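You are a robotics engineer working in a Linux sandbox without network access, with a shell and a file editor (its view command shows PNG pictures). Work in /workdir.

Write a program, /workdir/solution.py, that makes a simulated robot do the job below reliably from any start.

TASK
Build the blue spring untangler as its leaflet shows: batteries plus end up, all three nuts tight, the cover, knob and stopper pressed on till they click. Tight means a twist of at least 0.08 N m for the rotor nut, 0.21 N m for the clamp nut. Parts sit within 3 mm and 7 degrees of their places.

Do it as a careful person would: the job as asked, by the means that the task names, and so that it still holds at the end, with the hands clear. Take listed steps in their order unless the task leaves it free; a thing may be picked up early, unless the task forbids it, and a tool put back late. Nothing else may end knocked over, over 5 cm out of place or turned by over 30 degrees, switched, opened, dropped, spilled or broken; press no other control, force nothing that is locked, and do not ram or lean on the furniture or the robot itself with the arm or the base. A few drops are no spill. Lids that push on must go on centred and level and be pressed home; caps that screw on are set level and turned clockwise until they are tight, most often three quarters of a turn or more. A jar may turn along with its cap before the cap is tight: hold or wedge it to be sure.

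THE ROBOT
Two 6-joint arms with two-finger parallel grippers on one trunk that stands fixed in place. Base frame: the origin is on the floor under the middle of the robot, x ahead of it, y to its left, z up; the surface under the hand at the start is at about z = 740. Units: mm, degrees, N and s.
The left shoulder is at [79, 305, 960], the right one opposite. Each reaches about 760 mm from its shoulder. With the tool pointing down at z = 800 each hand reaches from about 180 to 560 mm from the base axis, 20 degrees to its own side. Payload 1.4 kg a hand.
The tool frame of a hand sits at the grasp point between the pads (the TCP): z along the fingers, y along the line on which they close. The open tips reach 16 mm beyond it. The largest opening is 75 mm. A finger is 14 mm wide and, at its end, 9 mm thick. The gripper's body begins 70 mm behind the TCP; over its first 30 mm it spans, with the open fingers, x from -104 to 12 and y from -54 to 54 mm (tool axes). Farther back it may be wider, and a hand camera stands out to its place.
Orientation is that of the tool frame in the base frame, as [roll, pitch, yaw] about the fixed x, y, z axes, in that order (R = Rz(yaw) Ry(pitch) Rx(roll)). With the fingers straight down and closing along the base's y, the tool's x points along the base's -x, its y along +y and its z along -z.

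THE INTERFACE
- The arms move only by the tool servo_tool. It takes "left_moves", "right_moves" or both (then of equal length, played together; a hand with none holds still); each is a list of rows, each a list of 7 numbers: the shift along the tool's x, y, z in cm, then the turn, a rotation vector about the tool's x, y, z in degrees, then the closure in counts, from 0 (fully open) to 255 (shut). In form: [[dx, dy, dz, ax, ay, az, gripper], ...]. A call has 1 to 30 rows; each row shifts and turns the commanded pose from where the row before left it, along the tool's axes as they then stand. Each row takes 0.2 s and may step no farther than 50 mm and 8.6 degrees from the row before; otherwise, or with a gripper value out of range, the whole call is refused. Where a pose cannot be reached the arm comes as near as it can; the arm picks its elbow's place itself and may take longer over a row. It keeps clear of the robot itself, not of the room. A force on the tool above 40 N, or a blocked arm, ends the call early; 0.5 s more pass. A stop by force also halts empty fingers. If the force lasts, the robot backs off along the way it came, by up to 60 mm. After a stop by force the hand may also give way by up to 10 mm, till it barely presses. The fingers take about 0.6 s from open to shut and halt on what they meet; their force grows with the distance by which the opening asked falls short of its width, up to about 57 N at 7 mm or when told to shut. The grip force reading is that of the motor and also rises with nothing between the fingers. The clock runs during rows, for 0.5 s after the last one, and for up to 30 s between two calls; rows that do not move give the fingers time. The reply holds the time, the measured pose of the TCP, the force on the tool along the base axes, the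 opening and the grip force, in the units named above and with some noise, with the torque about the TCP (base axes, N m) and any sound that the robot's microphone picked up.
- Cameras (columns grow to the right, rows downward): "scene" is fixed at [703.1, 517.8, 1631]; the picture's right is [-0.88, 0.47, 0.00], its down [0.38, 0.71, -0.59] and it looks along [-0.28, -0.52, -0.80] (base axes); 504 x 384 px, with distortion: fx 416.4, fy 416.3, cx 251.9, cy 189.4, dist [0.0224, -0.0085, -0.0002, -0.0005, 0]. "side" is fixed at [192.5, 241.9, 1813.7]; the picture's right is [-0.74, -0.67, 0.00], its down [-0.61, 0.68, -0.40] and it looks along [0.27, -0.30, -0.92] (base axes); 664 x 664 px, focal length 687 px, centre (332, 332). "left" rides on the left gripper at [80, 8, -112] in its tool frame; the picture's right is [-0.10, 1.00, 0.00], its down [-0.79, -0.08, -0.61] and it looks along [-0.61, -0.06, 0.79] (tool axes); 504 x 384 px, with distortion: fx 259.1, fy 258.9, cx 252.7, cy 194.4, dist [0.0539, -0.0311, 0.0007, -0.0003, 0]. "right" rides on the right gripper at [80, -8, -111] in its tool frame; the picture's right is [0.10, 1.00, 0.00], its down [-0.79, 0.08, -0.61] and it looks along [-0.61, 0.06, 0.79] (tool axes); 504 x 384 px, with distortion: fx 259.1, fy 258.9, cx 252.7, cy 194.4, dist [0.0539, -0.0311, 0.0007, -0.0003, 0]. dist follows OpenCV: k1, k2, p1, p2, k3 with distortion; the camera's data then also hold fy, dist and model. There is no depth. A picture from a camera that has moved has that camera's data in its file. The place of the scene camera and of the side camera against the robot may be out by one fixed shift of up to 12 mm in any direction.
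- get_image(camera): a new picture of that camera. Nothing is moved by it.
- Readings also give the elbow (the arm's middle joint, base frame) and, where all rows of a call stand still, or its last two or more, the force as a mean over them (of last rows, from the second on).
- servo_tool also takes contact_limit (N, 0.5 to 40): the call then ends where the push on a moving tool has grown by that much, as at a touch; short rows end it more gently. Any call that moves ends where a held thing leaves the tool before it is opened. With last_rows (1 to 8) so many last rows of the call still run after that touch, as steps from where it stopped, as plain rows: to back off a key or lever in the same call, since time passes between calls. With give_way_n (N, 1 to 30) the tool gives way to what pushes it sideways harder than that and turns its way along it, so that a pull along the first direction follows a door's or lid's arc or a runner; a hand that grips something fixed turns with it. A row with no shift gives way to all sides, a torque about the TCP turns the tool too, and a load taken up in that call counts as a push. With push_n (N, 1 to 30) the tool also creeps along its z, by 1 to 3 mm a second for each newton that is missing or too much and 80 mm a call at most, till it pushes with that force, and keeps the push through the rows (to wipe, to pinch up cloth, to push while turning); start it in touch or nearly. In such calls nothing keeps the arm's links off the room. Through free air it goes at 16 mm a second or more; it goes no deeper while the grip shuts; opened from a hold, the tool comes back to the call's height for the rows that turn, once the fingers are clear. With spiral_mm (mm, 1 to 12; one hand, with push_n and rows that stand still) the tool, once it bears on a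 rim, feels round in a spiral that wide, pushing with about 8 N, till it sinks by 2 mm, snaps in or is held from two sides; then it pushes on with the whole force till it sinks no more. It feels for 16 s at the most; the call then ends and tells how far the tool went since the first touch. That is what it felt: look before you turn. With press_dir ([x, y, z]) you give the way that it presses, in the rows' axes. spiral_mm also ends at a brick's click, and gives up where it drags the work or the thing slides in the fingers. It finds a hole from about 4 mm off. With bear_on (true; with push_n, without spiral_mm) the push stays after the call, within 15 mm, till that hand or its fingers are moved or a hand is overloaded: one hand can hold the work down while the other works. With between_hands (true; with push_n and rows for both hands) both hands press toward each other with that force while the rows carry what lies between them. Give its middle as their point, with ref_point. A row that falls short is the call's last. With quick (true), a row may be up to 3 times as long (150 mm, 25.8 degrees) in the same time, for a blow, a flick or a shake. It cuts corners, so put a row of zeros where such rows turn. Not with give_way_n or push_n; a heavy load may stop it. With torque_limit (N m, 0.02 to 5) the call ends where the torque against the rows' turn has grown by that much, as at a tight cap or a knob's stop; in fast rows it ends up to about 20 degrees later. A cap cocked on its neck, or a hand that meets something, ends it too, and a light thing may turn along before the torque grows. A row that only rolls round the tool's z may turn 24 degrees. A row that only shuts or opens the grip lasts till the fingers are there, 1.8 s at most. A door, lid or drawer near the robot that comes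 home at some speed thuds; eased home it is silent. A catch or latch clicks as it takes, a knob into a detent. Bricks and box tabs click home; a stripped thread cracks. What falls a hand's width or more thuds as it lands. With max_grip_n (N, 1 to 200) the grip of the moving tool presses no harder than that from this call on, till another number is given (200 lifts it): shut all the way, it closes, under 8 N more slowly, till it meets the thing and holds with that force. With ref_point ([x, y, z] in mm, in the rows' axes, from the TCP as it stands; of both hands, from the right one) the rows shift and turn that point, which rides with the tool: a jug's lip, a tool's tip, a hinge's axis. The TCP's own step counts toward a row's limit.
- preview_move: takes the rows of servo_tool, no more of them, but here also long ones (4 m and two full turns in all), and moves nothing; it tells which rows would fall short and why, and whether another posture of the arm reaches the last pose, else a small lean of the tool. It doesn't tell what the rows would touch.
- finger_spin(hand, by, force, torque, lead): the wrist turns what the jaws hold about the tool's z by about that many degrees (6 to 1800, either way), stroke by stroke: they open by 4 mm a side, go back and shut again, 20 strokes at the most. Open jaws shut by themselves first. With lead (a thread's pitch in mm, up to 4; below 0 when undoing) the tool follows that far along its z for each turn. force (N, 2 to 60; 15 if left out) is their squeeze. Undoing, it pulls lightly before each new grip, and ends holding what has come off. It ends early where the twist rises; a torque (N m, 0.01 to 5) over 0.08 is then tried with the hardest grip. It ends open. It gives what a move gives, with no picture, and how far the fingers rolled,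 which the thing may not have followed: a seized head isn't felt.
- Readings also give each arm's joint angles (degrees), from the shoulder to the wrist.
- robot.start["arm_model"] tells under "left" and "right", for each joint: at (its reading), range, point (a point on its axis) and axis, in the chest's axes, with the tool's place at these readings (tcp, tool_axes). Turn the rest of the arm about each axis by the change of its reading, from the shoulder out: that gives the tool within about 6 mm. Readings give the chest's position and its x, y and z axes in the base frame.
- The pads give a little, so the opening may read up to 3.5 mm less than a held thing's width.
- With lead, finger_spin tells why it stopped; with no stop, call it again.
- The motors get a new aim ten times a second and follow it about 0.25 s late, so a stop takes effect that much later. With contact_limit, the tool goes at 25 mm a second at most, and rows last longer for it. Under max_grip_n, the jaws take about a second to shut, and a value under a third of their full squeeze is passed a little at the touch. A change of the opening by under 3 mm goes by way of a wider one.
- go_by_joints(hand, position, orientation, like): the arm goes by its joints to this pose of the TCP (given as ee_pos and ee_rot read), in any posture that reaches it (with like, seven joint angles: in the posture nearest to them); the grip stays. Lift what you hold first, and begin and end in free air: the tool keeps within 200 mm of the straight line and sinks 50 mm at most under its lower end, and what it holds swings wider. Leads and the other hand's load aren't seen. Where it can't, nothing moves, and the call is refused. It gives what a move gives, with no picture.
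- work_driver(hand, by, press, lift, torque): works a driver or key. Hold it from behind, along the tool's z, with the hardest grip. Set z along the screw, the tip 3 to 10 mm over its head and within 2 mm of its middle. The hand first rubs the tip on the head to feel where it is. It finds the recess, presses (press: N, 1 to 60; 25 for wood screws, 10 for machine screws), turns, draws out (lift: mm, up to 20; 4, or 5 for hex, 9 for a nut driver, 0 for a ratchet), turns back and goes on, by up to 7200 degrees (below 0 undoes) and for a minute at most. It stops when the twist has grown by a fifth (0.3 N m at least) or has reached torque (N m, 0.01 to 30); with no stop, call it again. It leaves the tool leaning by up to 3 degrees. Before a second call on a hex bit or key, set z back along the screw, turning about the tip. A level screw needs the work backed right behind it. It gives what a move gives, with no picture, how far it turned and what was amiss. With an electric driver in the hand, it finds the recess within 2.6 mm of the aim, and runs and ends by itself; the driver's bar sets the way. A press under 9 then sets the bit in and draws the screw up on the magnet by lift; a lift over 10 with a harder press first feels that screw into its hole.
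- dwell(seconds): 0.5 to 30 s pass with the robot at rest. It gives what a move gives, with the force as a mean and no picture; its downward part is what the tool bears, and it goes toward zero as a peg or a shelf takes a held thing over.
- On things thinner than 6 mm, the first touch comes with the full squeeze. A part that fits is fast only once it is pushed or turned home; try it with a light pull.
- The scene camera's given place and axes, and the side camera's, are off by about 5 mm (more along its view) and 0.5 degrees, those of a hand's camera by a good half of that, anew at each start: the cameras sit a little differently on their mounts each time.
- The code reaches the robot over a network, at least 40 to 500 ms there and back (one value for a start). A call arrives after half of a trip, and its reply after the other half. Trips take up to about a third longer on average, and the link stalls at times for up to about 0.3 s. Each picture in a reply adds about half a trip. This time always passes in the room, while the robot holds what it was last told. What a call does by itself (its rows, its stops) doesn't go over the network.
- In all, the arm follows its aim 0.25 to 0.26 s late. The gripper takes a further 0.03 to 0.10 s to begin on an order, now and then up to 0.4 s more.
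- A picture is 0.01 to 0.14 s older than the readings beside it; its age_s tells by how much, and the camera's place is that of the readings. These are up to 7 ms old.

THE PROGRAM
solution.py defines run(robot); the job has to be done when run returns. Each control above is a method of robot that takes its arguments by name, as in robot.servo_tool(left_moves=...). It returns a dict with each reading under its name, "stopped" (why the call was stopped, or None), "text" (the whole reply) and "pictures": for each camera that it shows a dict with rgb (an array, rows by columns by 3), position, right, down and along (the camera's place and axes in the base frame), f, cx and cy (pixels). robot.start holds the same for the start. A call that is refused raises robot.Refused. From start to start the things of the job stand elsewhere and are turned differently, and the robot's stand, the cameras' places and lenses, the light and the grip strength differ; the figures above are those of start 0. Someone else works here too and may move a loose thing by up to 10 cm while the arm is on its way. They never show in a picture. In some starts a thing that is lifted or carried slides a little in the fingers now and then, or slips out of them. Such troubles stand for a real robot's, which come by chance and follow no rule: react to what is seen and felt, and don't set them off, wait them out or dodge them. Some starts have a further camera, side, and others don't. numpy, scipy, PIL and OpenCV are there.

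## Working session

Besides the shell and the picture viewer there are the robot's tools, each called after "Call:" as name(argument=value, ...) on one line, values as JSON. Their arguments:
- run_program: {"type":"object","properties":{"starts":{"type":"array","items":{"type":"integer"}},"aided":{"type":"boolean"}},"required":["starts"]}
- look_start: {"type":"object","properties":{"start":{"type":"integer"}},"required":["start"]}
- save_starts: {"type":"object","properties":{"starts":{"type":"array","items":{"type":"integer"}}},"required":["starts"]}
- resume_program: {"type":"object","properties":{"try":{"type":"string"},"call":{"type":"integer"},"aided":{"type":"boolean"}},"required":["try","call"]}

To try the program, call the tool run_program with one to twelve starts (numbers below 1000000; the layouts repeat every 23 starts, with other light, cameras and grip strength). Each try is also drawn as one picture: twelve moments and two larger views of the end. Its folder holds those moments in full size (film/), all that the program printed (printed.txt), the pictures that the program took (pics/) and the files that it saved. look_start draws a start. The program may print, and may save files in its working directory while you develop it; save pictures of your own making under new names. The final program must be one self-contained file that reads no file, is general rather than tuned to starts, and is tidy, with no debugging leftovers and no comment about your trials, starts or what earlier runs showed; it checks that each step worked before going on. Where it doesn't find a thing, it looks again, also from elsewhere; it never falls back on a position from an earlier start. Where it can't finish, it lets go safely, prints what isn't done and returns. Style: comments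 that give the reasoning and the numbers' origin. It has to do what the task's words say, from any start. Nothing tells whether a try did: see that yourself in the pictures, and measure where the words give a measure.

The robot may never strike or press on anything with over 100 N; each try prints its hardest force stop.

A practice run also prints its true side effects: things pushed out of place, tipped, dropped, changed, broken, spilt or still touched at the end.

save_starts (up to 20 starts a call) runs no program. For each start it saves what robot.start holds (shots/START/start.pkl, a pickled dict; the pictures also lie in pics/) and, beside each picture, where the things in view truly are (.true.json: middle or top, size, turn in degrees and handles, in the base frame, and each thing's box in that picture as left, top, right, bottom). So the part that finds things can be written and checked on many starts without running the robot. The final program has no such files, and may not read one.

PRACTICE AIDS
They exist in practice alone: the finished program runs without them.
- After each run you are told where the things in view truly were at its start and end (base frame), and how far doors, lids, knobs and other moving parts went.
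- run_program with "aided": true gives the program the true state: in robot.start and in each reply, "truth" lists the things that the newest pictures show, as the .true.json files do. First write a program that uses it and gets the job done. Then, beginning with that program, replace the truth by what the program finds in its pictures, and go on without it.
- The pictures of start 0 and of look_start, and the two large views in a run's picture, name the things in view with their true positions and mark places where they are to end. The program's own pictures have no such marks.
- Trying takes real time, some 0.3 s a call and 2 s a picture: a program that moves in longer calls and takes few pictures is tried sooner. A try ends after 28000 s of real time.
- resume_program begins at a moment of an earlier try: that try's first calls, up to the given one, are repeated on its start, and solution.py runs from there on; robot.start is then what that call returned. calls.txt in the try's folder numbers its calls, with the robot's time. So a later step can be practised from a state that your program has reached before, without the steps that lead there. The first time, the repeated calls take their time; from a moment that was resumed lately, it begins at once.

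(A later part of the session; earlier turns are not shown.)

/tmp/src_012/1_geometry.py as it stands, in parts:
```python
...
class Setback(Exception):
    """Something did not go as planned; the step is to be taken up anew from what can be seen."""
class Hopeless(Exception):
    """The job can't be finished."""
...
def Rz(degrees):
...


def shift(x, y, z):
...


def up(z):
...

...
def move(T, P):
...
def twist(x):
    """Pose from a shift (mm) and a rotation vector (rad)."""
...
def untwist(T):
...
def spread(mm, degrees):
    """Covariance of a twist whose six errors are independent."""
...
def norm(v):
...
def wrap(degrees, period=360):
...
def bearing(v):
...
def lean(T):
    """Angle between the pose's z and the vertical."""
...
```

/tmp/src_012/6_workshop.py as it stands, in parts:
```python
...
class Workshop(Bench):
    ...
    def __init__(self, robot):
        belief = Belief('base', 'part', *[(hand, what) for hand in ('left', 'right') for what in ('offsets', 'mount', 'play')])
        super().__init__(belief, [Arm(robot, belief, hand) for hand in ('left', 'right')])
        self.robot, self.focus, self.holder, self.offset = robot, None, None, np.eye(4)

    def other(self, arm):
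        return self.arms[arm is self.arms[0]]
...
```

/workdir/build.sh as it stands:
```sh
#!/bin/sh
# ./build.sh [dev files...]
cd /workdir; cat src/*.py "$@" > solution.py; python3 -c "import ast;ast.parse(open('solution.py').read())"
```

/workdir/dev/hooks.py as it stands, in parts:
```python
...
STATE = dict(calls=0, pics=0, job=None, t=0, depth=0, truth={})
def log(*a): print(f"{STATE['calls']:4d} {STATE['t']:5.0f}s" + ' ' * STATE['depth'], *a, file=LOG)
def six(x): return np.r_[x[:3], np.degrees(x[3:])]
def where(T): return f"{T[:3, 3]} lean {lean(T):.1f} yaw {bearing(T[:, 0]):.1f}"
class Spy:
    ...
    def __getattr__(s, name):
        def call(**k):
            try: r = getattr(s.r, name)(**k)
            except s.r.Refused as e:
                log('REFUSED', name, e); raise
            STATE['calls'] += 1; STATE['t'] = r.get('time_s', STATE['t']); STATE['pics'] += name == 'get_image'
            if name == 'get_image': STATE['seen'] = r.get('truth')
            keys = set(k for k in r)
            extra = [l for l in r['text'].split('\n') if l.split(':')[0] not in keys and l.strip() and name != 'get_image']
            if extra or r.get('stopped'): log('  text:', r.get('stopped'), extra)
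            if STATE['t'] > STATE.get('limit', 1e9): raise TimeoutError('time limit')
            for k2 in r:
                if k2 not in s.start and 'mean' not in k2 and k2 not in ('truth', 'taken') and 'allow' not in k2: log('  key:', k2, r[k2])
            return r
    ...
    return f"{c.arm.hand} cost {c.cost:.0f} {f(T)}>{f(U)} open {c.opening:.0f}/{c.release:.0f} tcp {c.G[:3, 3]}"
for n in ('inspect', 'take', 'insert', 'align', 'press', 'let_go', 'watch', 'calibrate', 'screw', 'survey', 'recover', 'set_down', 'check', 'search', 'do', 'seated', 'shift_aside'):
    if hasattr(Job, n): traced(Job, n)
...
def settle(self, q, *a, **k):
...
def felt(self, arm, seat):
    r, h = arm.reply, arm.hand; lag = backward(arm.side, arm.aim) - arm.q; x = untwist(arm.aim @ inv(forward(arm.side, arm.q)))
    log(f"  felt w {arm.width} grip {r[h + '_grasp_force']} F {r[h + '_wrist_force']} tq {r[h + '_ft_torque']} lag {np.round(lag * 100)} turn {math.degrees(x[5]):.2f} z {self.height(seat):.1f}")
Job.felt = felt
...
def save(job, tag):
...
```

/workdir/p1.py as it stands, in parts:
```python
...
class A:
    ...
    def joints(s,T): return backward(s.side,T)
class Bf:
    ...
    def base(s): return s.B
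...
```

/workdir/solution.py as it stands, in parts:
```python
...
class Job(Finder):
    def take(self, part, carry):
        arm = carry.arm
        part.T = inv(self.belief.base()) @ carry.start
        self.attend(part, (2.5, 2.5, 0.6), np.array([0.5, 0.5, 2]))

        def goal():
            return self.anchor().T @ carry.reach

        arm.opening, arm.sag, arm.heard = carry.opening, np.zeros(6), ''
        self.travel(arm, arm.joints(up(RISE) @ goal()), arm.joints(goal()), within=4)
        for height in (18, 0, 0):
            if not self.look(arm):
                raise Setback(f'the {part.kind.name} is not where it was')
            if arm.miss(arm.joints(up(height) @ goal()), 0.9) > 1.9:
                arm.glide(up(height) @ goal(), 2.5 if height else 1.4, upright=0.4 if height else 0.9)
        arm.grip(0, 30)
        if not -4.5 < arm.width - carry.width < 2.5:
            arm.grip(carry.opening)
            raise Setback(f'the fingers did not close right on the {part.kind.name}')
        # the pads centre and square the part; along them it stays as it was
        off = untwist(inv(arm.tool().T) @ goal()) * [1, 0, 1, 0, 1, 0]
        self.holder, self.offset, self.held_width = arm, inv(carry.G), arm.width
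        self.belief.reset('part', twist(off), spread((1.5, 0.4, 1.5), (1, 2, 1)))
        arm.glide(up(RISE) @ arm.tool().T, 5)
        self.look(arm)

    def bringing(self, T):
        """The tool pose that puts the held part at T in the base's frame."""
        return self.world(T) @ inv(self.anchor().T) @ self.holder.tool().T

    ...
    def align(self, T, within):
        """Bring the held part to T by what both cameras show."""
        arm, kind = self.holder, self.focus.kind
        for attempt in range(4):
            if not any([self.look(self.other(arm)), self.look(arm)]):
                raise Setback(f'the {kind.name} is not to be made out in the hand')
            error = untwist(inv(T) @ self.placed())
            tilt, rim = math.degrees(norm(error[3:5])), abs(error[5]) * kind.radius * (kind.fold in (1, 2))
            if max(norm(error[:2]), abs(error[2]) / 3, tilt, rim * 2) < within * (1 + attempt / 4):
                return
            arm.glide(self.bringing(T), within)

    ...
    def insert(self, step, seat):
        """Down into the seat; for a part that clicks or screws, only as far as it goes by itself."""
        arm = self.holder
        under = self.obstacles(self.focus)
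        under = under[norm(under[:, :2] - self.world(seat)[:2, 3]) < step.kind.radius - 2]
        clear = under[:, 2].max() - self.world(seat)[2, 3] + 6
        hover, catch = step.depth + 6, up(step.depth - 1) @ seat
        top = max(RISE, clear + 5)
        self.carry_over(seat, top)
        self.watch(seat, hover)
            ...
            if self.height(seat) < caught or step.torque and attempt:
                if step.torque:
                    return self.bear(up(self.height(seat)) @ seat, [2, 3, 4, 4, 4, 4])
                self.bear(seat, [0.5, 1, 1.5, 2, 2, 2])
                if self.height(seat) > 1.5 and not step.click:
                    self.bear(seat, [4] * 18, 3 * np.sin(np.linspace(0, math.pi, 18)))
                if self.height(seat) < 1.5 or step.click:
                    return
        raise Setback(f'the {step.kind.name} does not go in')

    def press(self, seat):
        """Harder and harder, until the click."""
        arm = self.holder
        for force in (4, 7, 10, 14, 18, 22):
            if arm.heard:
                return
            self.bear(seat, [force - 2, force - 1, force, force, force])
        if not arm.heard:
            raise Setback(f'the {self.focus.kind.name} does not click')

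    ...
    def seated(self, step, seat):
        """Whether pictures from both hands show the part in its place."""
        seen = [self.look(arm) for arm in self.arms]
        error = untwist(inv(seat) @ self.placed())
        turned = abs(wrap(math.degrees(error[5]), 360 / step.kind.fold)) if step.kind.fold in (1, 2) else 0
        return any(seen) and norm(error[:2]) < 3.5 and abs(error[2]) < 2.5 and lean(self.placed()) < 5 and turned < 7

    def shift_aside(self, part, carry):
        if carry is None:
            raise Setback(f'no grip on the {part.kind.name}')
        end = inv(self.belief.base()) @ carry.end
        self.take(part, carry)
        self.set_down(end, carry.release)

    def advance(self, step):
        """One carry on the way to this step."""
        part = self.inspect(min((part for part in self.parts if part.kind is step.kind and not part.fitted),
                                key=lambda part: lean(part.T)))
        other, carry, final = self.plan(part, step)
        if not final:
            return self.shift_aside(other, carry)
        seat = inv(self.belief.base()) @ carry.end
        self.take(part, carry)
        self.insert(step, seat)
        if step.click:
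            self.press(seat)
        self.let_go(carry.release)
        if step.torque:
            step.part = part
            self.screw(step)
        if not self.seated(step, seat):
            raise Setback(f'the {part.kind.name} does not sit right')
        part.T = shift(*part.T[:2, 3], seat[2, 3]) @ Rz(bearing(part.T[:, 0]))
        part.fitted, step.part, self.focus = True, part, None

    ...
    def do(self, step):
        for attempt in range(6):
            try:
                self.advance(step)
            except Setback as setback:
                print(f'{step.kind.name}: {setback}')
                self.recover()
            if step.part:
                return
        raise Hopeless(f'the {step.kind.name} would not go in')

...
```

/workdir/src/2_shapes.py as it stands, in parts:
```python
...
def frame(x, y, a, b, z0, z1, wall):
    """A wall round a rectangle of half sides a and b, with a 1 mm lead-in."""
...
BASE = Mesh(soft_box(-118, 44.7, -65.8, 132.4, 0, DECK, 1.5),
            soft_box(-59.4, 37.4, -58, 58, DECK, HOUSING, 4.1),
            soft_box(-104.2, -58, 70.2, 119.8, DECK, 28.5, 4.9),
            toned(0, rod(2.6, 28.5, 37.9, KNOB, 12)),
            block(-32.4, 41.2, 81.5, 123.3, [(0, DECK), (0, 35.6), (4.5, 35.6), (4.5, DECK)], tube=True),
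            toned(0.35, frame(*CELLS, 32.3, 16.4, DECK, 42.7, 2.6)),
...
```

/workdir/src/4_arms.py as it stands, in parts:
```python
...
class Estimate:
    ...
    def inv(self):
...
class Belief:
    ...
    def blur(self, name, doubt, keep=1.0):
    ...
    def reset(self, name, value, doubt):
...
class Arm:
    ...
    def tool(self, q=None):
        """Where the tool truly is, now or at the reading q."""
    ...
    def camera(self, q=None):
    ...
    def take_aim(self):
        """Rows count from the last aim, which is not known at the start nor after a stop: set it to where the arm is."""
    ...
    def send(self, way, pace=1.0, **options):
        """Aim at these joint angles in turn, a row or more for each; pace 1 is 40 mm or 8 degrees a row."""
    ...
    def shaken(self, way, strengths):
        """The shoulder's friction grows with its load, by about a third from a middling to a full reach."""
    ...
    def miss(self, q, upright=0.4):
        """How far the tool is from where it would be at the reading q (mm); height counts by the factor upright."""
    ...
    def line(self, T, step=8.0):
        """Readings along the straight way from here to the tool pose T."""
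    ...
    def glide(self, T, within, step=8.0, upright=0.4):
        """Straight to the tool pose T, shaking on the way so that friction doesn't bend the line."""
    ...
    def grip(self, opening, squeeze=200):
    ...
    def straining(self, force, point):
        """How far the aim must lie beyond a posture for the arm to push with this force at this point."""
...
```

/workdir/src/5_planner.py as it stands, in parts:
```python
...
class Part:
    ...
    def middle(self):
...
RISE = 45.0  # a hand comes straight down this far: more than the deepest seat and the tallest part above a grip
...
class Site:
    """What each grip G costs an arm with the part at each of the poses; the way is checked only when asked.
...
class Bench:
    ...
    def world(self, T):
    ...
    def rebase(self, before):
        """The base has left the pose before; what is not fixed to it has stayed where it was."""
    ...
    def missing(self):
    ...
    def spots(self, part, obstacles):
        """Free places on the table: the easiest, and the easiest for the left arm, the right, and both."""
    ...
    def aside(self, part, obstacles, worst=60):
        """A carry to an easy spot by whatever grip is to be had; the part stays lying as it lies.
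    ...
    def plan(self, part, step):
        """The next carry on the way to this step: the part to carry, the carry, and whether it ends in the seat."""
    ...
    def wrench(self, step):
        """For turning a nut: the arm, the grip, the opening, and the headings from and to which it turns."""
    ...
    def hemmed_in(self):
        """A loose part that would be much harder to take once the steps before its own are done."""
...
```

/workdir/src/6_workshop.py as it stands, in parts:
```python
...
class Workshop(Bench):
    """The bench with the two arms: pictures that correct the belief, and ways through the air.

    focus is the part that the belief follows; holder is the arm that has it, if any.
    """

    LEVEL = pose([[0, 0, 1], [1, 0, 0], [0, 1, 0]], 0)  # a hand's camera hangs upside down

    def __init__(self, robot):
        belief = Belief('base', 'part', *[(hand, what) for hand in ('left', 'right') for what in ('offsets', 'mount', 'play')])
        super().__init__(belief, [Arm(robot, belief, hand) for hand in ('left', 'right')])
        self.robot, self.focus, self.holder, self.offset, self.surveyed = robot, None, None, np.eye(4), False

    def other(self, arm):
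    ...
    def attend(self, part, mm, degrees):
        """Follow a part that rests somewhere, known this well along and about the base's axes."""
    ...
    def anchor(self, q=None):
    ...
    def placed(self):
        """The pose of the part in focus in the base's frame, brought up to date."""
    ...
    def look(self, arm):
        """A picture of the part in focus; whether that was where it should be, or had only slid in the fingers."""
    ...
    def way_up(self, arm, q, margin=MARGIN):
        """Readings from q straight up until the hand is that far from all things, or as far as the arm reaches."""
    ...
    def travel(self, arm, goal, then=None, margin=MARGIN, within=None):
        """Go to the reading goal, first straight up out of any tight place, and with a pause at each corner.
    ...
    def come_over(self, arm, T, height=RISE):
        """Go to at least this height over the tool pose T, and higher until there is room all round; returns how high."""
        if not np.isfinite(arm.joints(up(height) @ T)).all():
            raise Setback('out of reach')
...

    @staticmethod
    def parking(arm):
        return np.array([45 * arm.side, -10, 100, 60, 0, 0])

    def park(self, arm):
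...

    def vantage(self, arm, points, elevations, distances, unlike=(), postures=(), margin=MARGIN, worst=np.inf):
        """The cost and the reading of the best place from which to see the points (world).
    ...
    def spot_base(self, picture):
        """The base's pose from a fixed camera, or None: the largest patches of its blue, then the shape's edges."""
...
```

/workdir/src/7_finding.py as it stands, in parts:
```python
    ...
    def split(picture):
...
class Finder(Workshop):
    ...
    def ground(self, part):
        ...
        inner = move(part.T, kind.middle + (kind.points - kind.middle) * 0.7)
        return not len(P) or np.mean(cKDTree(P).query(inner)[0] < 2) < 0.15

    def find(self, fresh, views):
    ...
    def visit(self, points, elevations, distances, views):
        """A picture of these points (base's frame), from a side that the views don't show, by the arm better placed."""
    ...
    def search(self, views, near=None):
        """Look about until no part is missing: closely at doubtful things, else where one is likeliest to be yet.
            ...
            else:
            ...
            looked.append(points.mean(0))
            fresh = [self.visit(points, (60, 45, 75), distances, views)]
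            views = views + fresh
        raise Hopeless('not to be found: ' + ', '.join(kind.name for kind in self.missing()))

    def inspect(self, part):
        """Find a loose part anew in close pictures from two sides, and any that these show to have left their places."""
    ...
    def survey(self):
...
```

```bash
cd /workdir && python3 - <<'E'
def sub(path, old, new, n=1):
    s=open(path).read(); assert s.count(old)>=1, (path, old); open(path,'w').write(s.replace(old,new,n))
p='src/7_finding.py'
sub(p,"""        return not len(P) or np.mean(cKDTree(P).query(inner)[0] < 2) < 0.15
""","""        apart = all(norm(other.middle() - part.middle()) > min(kind.radius, 12) for other in self.parts if other is not part)
        return apart and (not len(P) or np.mean(cKDTree(P).query(inner)[0] < 2) < 0.15)
""")
sub(p,"""            fresh = [self.visit(points, (60, 45, 75), distances, views)]
""","""            try:
                fresh = [self.visit(points, (60, 45, 75), distances, views)]
            except Setback:
                fresh = []
""")
p='src/6_workshop.py'
sub(p,"""    @staticmethod
    def parking(arm):""",'''    def withdraw(self, arm):
        """Straight up, until there is room all round."""
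        way = arm.line(up(RISE) @ arm.tool().T, 6)
        way = list(way) + self.way_up(arm, way[-1])[1:]
        arm.settle(way[-1], 5, arm.shaken(way, [1.4] * (len(way) - 1)))

    @staticmethod
    def parking(arm):''')
sub(p,"""        self.robot, self.focus, self.holder, self.offset, self.surveyed = robot, None, None, np.eye(4), False
""","""        self.robot, self.focus, self.holder, self.offset = robot, None, None, np.eye(4)
        self.surveyed = self.base_seen = False
""")
E
cat > src/8_job.py <<'E'


# ---------------------------------------------------------------- the job

class Job(Finder):
    """The handling of the parts. missed is where a part was last known before it went missing."""

    def __init__(self, robot):
        super().__init__(robot)
        self.held_width, self.missed, self.upset = 0, None, False

    def lose(self, why):
        self.parts.remove(self.focus)
        self.missed, self.focus, self.holder = self.focus.middle(), None, None
        return Setback(why)

    def take(self, part, carry):
        arm = carry.arm
        part.T = inv(self.belief.base()) @ carry.start
        self.attend(part, (2.5, 2.5, 0.6), np.array([0.5, 0.5, 2]))

        def goal():
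            return self.anchor().T @ carry.reach

        arm.opening, arm.sag = carry.opening, np.zeros(6)
        self.come_over(arm, goal())
        for height in (18, 0, 0):
            if not self.look(arm):
                self.failed.append(goal())
                raise self.lose(f'the {part.kind.name} is not where it was')
            if arm.miss(arm.joints(up(height) @ goal()), 0.9) > 1.9:
                arm.glide(up(height) @ goal(), 2.5 if height else 1.4, upright=0.4 if height else 0.9)
        arm.grip(0, 30)
        if not -4.5 < arm.width - carry.width < 2.5:
            self.failed.append(goal())
            arm.grip(carry.opening)
            raise Setback(f'the fingers did not close right on the {part.kind.name}')
        # the pads centre and square the part; along them it stays as it was
        off = untwist(inv(arm.tool().T) @ goal()) * [1, 0, 1, 0, 1, 0]
        self.holder, self.offset, self.held_width = arm, inv(carry.G), arm.width
        self.belief.reset('part', twist(off), spread((1.5, 0.4, 1.5), (1, 2, 1)))
        arm.glide(up(RISE) @ arm.tool().T, 5)
        self.look(arm)

    def bringing(self, T):
        """The tool pose that puts the held part at T in the base's frame."""
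        return self.world(T) @ inv(self.anchor().T) @ self.holder.tool().T

    def carry_over(self, T, height):
        height = self.come_over(self.holder, self.bringing(T), height)
        self.belief.blur('part', spread((1, 0.1, 1), (0.2, 1.5, 0.2)))
        return height

    def watch(self, T, heights):
        """Send the other arm to where it sees the held part at the first of these heights over T, and is clear at all."""
        arm, watcher = self.holder, self.other(self.holder)
        low = self.focus.kind.points[self.focus.kind.points[:, 2] < 20][::5]
        points = move(self.world(up(heights[0]) @ T), low)
        postures = [arm.joints(up(z) @ self.bringing(T)) for z in heights]
        ray = points.mean(0) - arm.camera(postures[0]).T[:3, 3]
        q = self.vantage(watcher, points, (25, 15, 38), (200, 240, 290, 350), [ray * [1, 1, 0]], postures)[1]
        if q is not None:
            watcher.opening = 75
            self.travel(watcher, q)

    def look_twice(self, last):
        """Pictures from both hands; whether either shows the part in focus."""
        seen, base_seen = self.look(self.other(last)), self.base_seen
        seen = self.look(last) or seen
        if not (base_seen or self.base_seen):
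            raise Setback('the base is not where it was')
        return seen

    def align(self, T, within):
        """Bring the held part to T by what both cameras show."""
        arm, kind = self.holder, self.focus.kind
        for attempt in range(4):
            if not self.look_twice(arm):
                raise Setback(f'the {kind.name} is not to be made out in the hand')
            error = untwist(inv(T) @ self.placed())
            tilt, rim = math.degrees(norm(error[3:5])), abs(error[5]) * kind.radius * (kind.fold in (1, 2))
            if max(norm(error[:2]), abs(error[2]) / 3, tilt, rim * 2) < within * (1 + attempt / 4):
                return
            arm.glide(self.bringing(T), within)

    def height(self, seat):
        return self.placed()[2, 3] - seat[2, 3]

    def bear(self, T, forces, radii=0.0):
        self.holder.bear(self.bringing(T), self.world(T)[:3, 3], forces, radii)

    def insert(self, step, seat):
        """Down into the seat; for a part that clicks or screws, only as far as it goes by itself."""
        arm = self.holder
        under = self.obstacles(self.focus)
        under = under[norm(under[:, :2] - self.world(seat)[:2, 3]) < step.kind.radius - 2]
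        clear = under[:, 2].max() - self.world(seat)[2, 3] + 8
        hover, catch = step.depth + 6, up(step.depth - 1) @ seat
        top = self.carry_over(seat, max(RISE, clear))
        self.watch(seat, (hover, 0, top))
        self.align(up(top) @ seat, 3)
        if clear > hover + 5:
            arm.glide(self.bringing(up(clear) @ seat), 1.5)
            self.align(up(clear) @ seat, 1.8)
        caught, arm.heard = step.depth - min(3, 0.55 * step.depth), ''
        for attempt in range(4):
            arm.glide(self.bringing(up(hover) @ seat), 1.5, 6)
            self.align(up(hover) @ seat, 1.5)
            self.bear(catch, np.r_[np.linspace(0, 2.2, 10), [2.2] * 4], 1.5 * np.sin(np.linspace(0, math.pi, 14)))
            if self.height(seat) > caught:
                self.bear(catch, np.interp(range(54), [0, 30, 48], [0.8, 1.2, 2.5]), np.interp(range(54), [0, 30, 50], [1, 5, 0]))
            self.belief.blur('base', spread((0.5, 0.5, 0), (0, 0, 0.2)))
            if self.height(seat) < caught or step.torque and attempt:
                if step.torque:
                    return self.bear(up(self.height(seat)) @ seat, [2, 3, 4, 4, 4, 4])
                self.bear(seat, [0.5, 1, 1.5, 2, 2, 2])
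                if self.height(seat) > 1.5 and not step.click:
                    self.bear(seat, [4] * 18, 3 * np.sin(np.linspace(0, math.pi, 18)))
                if self.height(seat) < 1.5 or step.click:
                    return
        raise Setback(f'the {step.kind.name} does not go in')

    def press(self, seat):
        """Harder and harder, until the click."""
        arm = self.holder
        for force in (4, 7, 10, 14, 18, 22):
            if arm.heard:
                return
            self.bear(seat, [force - 2, force - 1, force, force, force])
        if not arm.heard:
            raise Setback(f'the {self.focus.kind.name} does not click')

    def let_go(self, opening):
        arm = self.holder
        arm.sag = np.zeros(6)
        arm.send([arm.q])
        self.placed()
        self.attend(self.focus, (1.2, 1.2, 2), np.array([2, 2, 3]))
        arm.grip(opening)
        self.withdraw(arm)

    def set_down(self, T, opening):
        arm = self.holder
        self.carry_over(T, RISE)
        self.look(arm)
        arm.glide(up(6) @ self.bringing(T), 2)
        self.bear(T, [0.5, 1, 1, 1])
        self.let_go(opening)
        self.focus = None

    def put_away(self):
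        """Set the held part down on a free spot, with the grip as it is."""
        arm, part = self.holder, self.focus
        self.withdraw(arm)
        self.look(arm)
        G, obstacles = inv(self.anchor().T) @ arm.tool().T, self.obstacles(part)
        rest = max(part.kind.rests, key=lambda rest: rest[2, :3] @ self.placed()[2, :3])
        poses = [self.world(spot) @ Rz(yaw) @ rest for spot in self.spots(part, obstacles) for yaw in range(0, 360, 15)]
        site = Site(arm, part.kind, poses, G[None], np.array([arm.width]), obstacles)
        k = np.argmin(site.cost)
        self.set_down(inv(self.belief.base()) @ poses[k], min(arm.width + 14, 75))

    def seated(self, step, seat, arm):
        """Whether pictures from both hands show the part in its place."""
        if not self.look_twice(arm):
            raise self.lose(f'the {step.kind.name} is not to be seen in its place')
        error = untwist(inv(seat) @ self.placed())
        turned = abs(wrap(math.degrees(error[5]), 360 / step.kind.fold)) if step.kind.fold in (1, 2) else 0
        return norm(error[:2]) < 4 and abs(error[2]) < 2.5 and lean(self.placed()) < 5.5 and turned < 6

    def shift_aside(self, part, carry):
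        if carry is None:
            raise Setback(f'no grip on the {part.kind.name}')
        end = inv(self.belief.base()) @ carry.end
        self.take(part, carry)
        self.set_down(end, carry.release)

    def advance(self, step):
        """One carry on the way to this step."""
        def near_seat(part):
            return norm((part.T - step.seat)[:3, 3] * [1, 1, 0.4]) < 10

        part = min((part for part in self.parts if part.kind is step.kind and not part.fitted),
                   key=lambda part: lean(part.T) // 30 - 9 * near_seat(part))
        part = part if near_seat(part) else self.inspect(part)
        other, carry, final = self.plan(part, step)
        if not final:
            return self.shift_aside(other, carry)
        seat, arm = inv(self.belief.base()) @ carry.end, carry.arm
        self.take(part, carry)
        self.insert(step, seat)
        if step.click:
            self.press(seat)
        self.let_go(carry.release)
        if step.torque:
            step.part = part
            arm = self.screw(step)
        if not self.seated(step, seat, arm):
            step.part = None
            raise Setback(f'the {part.kind.name} does not sit right')
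        part.T = shift(*part.T[:2, 3], seat[2, 3]) @ Rz(bearing(part.T[:, 0]))
        part.fitted, step.part, self.focus = True, part, None

    def clear_hands(self):
        for arm in sorted(self.arms, key=lambda arm: arm is self.holder):
            arm.take_aim()
            if arm is self.holder and arm.width < self.held_width - 3:
                print(self.lose(f'the {self.focus.kind.name} has slipped from the fingers'))
            if arm is self.holder:
                self.put_away()
            self.park(arm)
        self.focus = None

    def recover(self):
        """With the hands empty and clear, see where the base and any missing part have got to."""
        self.clear_hands()
        before, T = self.belief.base(), self.spot_base(self.robot.get_image(camera='scene')['pictures']['scene'])
        if T is not None and norm(untwist(inv(before) @ T) * [1, 1, 1, 0, 0, 300]) > 25:
            self.belief.reset('base', T, spread((15, 15, 0), (0, 0, 2)))
            self.rebase(before)
            self.visit(BASE.points(40), (55,), (400,), [])
        if self.missing():
            self.search([], self.missed)

    def persist(self, task, done, tries):
        """Repeat a task until it is done, clearing up after each setback."""
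        for _ in range(tries):
            try:
                if self.upset:
                    self.recover()
                    self.upset = False
                if done():
                    return True
                task()
            except Setback as setback:
                print(setback)
                self.upset = True
        return done()

    def make_room(self):
        part = self.inspect(self.hemmed_in())
        self.shift_aside(part, self.aside(part, self.obstacles(part)))

    def do(self, step):
        if not self.persist(lambda: self.advance(step), lambda: step.part and step.part.fitted, 9):
            raise Hopeless(f'the {step.kind.name} would not go in')

    def build(self):
        self.survey()
        self.persist(self.make_room, lambda: not self.hemmed_in(), 4)
        for step in self.steps:
            self.do(step)
E
cat > dev/screw1.py <<'E'

def screw(self, step):
    arm, G, opening, first, last = self.wrench(step)
    part, seat = step.part, self.seat(step)
    log('wrench', arm.hand, first, last, opening, G[:3, 3], round(math.degrees(math.asin(G[2, 0]))))
    turns = np.linspace(first, last, (first - last) // 5 + 1)
    def spot(): return self.world(shift(*self.placed()[:3, 3]))
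    def way(t=turns): return arm.joints(spot() @ Rz(t) @ G)
    self.attend(part, (0.7, 0.7, 2), np.array([1, 1, 15]))
    arm.opening, arm.sag = opening, np.zeros(6)
    self.come_over(arm, spot() @ Rz(first) @ G)
    if not self.look_twice(arm): raise self.lose('nut gone')
    arm.glide(spot() @ Rz(first) @ G, 1.5, upright=0.9)
    low, heights = 0, []
    for stroke in range(26):
        arm.grip(0, 10)
        push = arm.sag + arm.straining([0, 0, -1.5], self.anchor().T[:3, 3])
        w = way(); lead = np.abs(arm.STICK) * np.tanh(np.diff(w, axis=0) / 0.1)
        rows = list(w[1:] + push + lead * 0.8)
        half = len(rows) // 2
        for piece in (rows[:half], rows[half:]):
            arm.send(piece + [piece[-1]] * 2); self.felt(arm, seat)
        arm.grip(opening)
        self.attend(part, (0.5, 0.5, 1), np.array([1, 1, 25]))
        self.belief.blur('base', spread((0.5, 0.5, 0), (0, 0, 0.4)))
        back = way()[::-1]
        arm.settle(back[-1], 2, arm.shaken(back, [1.4] * (len(back) - 1)), upright=0.9)
        self.look_twice(arm)
        log('  room', where(self.room))
        heights.append(self.height(seat))
        if arm.miss(way()[0], 0.9) > 1.8: arm.glide(spot() @ Rz(first) @ G, 1.5, upright=0.9)
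        if len(heights) > 5 and heights[-1] < 3 and np.mean(heights[-6:-3]) - np.mean(heights[-3:]) < 0.25: break
    arm.grip(0, 200); self.felt(arm, seat)
    t = first - np.arange(1, 17) * 0.6
    w = way(t); push = arm.sag + arm.straining([0, 0, -1.5], self.anchor().T[:3, 3]); t0 = None
    for q in w:
        arm.send([q + push] * 3); self.felt(arm, seat)
        tq = arm.reply[arm.hand + '_ft_torque'][2]; t0 = tq if t0 is None else t0
        if arm.heard and 'crack' in arm.heard or abs(tq - t0) > STATE['ramp']: break
    arm.send([arm.q]); arm.grip(opening)
    self.attend(part, (0.5, 0.5, 1), np.array([1, 1, 25]))
    self.belief.blur('base', spread((1, 1, 0), (0, 0, 1)))
    self.withdraw(arm)
    return arm
Job.screw = screw
E
cat > dev/run1.py <<'E'

def run(robot):
    robot = Spy(robot); job = Job(robot); STATE['limit'] = LIMIT; fails = []
    start = int(os.getcwd().split('start')[-1].split('_')[0]); STATE['ramp'] = 1.2 if start % 2 else 0.45
    do, recover = job.do, job.recover
    def do2(step):
        k = job.steps.index(step)
        if k not in WHICH(start): return
        del job.do, job.recover; save(job, step.kind.name.replace(' ', '_')); job.do, job.recover = do2, recover2
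        log('STEP', k, step.kind.name, f'cpu {time.process_time():.0f}'); do(step)
    def recover2():
        fails.append(1)
        if len(fails) > FAILS: raise Hopeless('too many')
        recover()
    job.do, job.recover = do2, recover2
    try: job.build(); job.clear_hands(); print('ALL DONE')
    except Exception as e:
        log(traceback.format_exc()[-900:]); print(repr(e))
    del job.do, job.recover; save(job, 'end')
    import resource
    print('cpu', round(time.process_time()), STATE['calls'], STATE['pics'], 'MB', resource.getrusage(0).ru_maxrss // 1024)
E
python3 - <<'E'
s=open('/workdir/dev/hooks.py').read()
s=s.replace("def six(x)","""_init = Setback.__init__
def setback_init(self, *a): _init(self, *a); log('SETBACK', *a)
Setback.__init__ = setback_init
def six(x)""")
s=s.replace("'seated', 'shift_aside'):","'seated', 'shift_aside', 'put_away', 'make_room'):")
s=s.replace("if k2 not in s.start and 'mean' not in k2","if k2 not in s.start and 'mean' not in k2 and 'stops so far' not in k2")
s=s.replace("""tq {r[h + '_ft_torque']} lag""","""tq {r[h + '_ft_torque']} {[r[k] for k in r if 'mean' in k and h in k]} lag""")
open('/workdir/dev/hooks.py','w').write(s)
E
cat > dev/cfg.py <<'E'

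LIMIT, FAILS = 1500, 3
def WHICH(start): return range(4, 11) if start in (46, 48, 57, 53, 62, 64) else (10, 12, 13, 14, 15, 16, 9, 11)
E
./build.sh dev/hooks.py dev/screw1.py dev/cfg.py dev/run1.py; cat p1.py | head -50
```

```text
import sys,time,pickle
for f in ('1_geometry','2_shapes','5_planner'): exec(open(f'src/{f}.py').read())
np.set_printoptions(precision=1,suppress=True,linewidth=170)
L=pickle.load(open('layouts.pkl','rb'))
KN={'battery cell':CELL,'beater peg':PEG,'spacer ring':SPACER,'beater rotor':ROTOR,'untangler drum':DRUM,'outlet chute':SLIDE,'spring cup':BIN,'drum plate':PLATE,'feed hopper':HOPPER,'battery cover':COVER,'speed knob':DIAL,'rotor nut':ROTOR_NUT,'clamp nut':CLAMP_NUT}
def true_base(s):
    x,y=L[s][0][:2,3];return shift(535.4 if x<560 else 585.4,round((y-8-54.5)/50)*50+54.5,740)
def true_pose(t):
    k=KN[t['name']];R=Rz(t['yaw']+(0 if k is CLAMP_NUT else 90))
    if t['tilt']>10: return shift(*t['centre'][:2],740)@R@k.rests[1]
    return shift(*t['centre'][:2],t['foot_top_z'][0])@R
class A:
    def __init__(s,side): s.side=side
    def joints(s,T): return backward(s.side,T)
class Bf:
    def __init__(s,B): s.B=B
    def base(s): return s.B
def desc(c):
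    T=c.start@c.G;U=c.end@c.G;f=lambda T:f"{bearing(-T[:3,0]+T[:3,2]*0):.0f}/{math.degrees(math.asin(-T[2,0])):.0f}"
    return f"{'LR'[c.arm.side<0]} {c.cost:.0f} {f(T)}>{f(U)}"
if __name__=='__main__':
  for s in [int(a) for a in sys.argv[1:]] or range(23):
    B=true_base(s);b=Bench(Bf(B),[A(1),A(-1)]);t0=time.time()
    b.parts=[Part(KN[t['name']],inv(B)@true_pose(t)) for t in L[s][1]];b.parts.append(Part(STOPPER,shift(-250,-400,0)));out=[]
    def do(p,c):
        p.T=inv(B)@c.end
        if lean(p.T)<10: p.T=shift(*p.T[:2,3],0)@Rz(bearing(p.T[:,0]))
    for k in range(4):
        p=b.hemmed_in()
        if p is None: break
        c=b.aside(p,b.obstacles(p));out.append(f'early {p.kind.name} '+(desc(c) if c else 'NONE'))
        if c is None: break
        do(p,c)
    for st in b.steps:
        p=min([p for p in b.parts if p.kind is st.kind and not p.fitted],key=lambda p:lean(p.T));txt=[]
        for k in range(5):
            o,c,final=b.plan(p,st)
            if c is None: txt.append(f'NONE at {p.T[:2,3]} r={min(norm((B@p.T)[:2,3]-shoulder(x)[:2]) for x in (1,-1)):.0f}');break
            txt.append(('' if o is p else o.kind.name+' ')+desc(c)+('' if np.allclose(c.G,c.reach) else ' skew%.0f'%np.degrees(norm(untwist(inv(c.G)@c.reach)[3:]))));do(o,c)
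            if final: break
        p.T=b.seat(st);p.fitted=True;st.part=p
        if len(txt)>1 or c is None or c.cost>12: out.append(f"{st.kind.name}: "+' | '.join(txt))
    print(s,B[:2,3],f'{time.time()-t0:.0f}s','; '.join(out),flush=True)
```

```bash
cd /workdir && free -m
```

```text
               total        used        free      shared  buff/cache   available
Mem:            3987         283        3804          13          46        3703
Swap:              0           0           0
```

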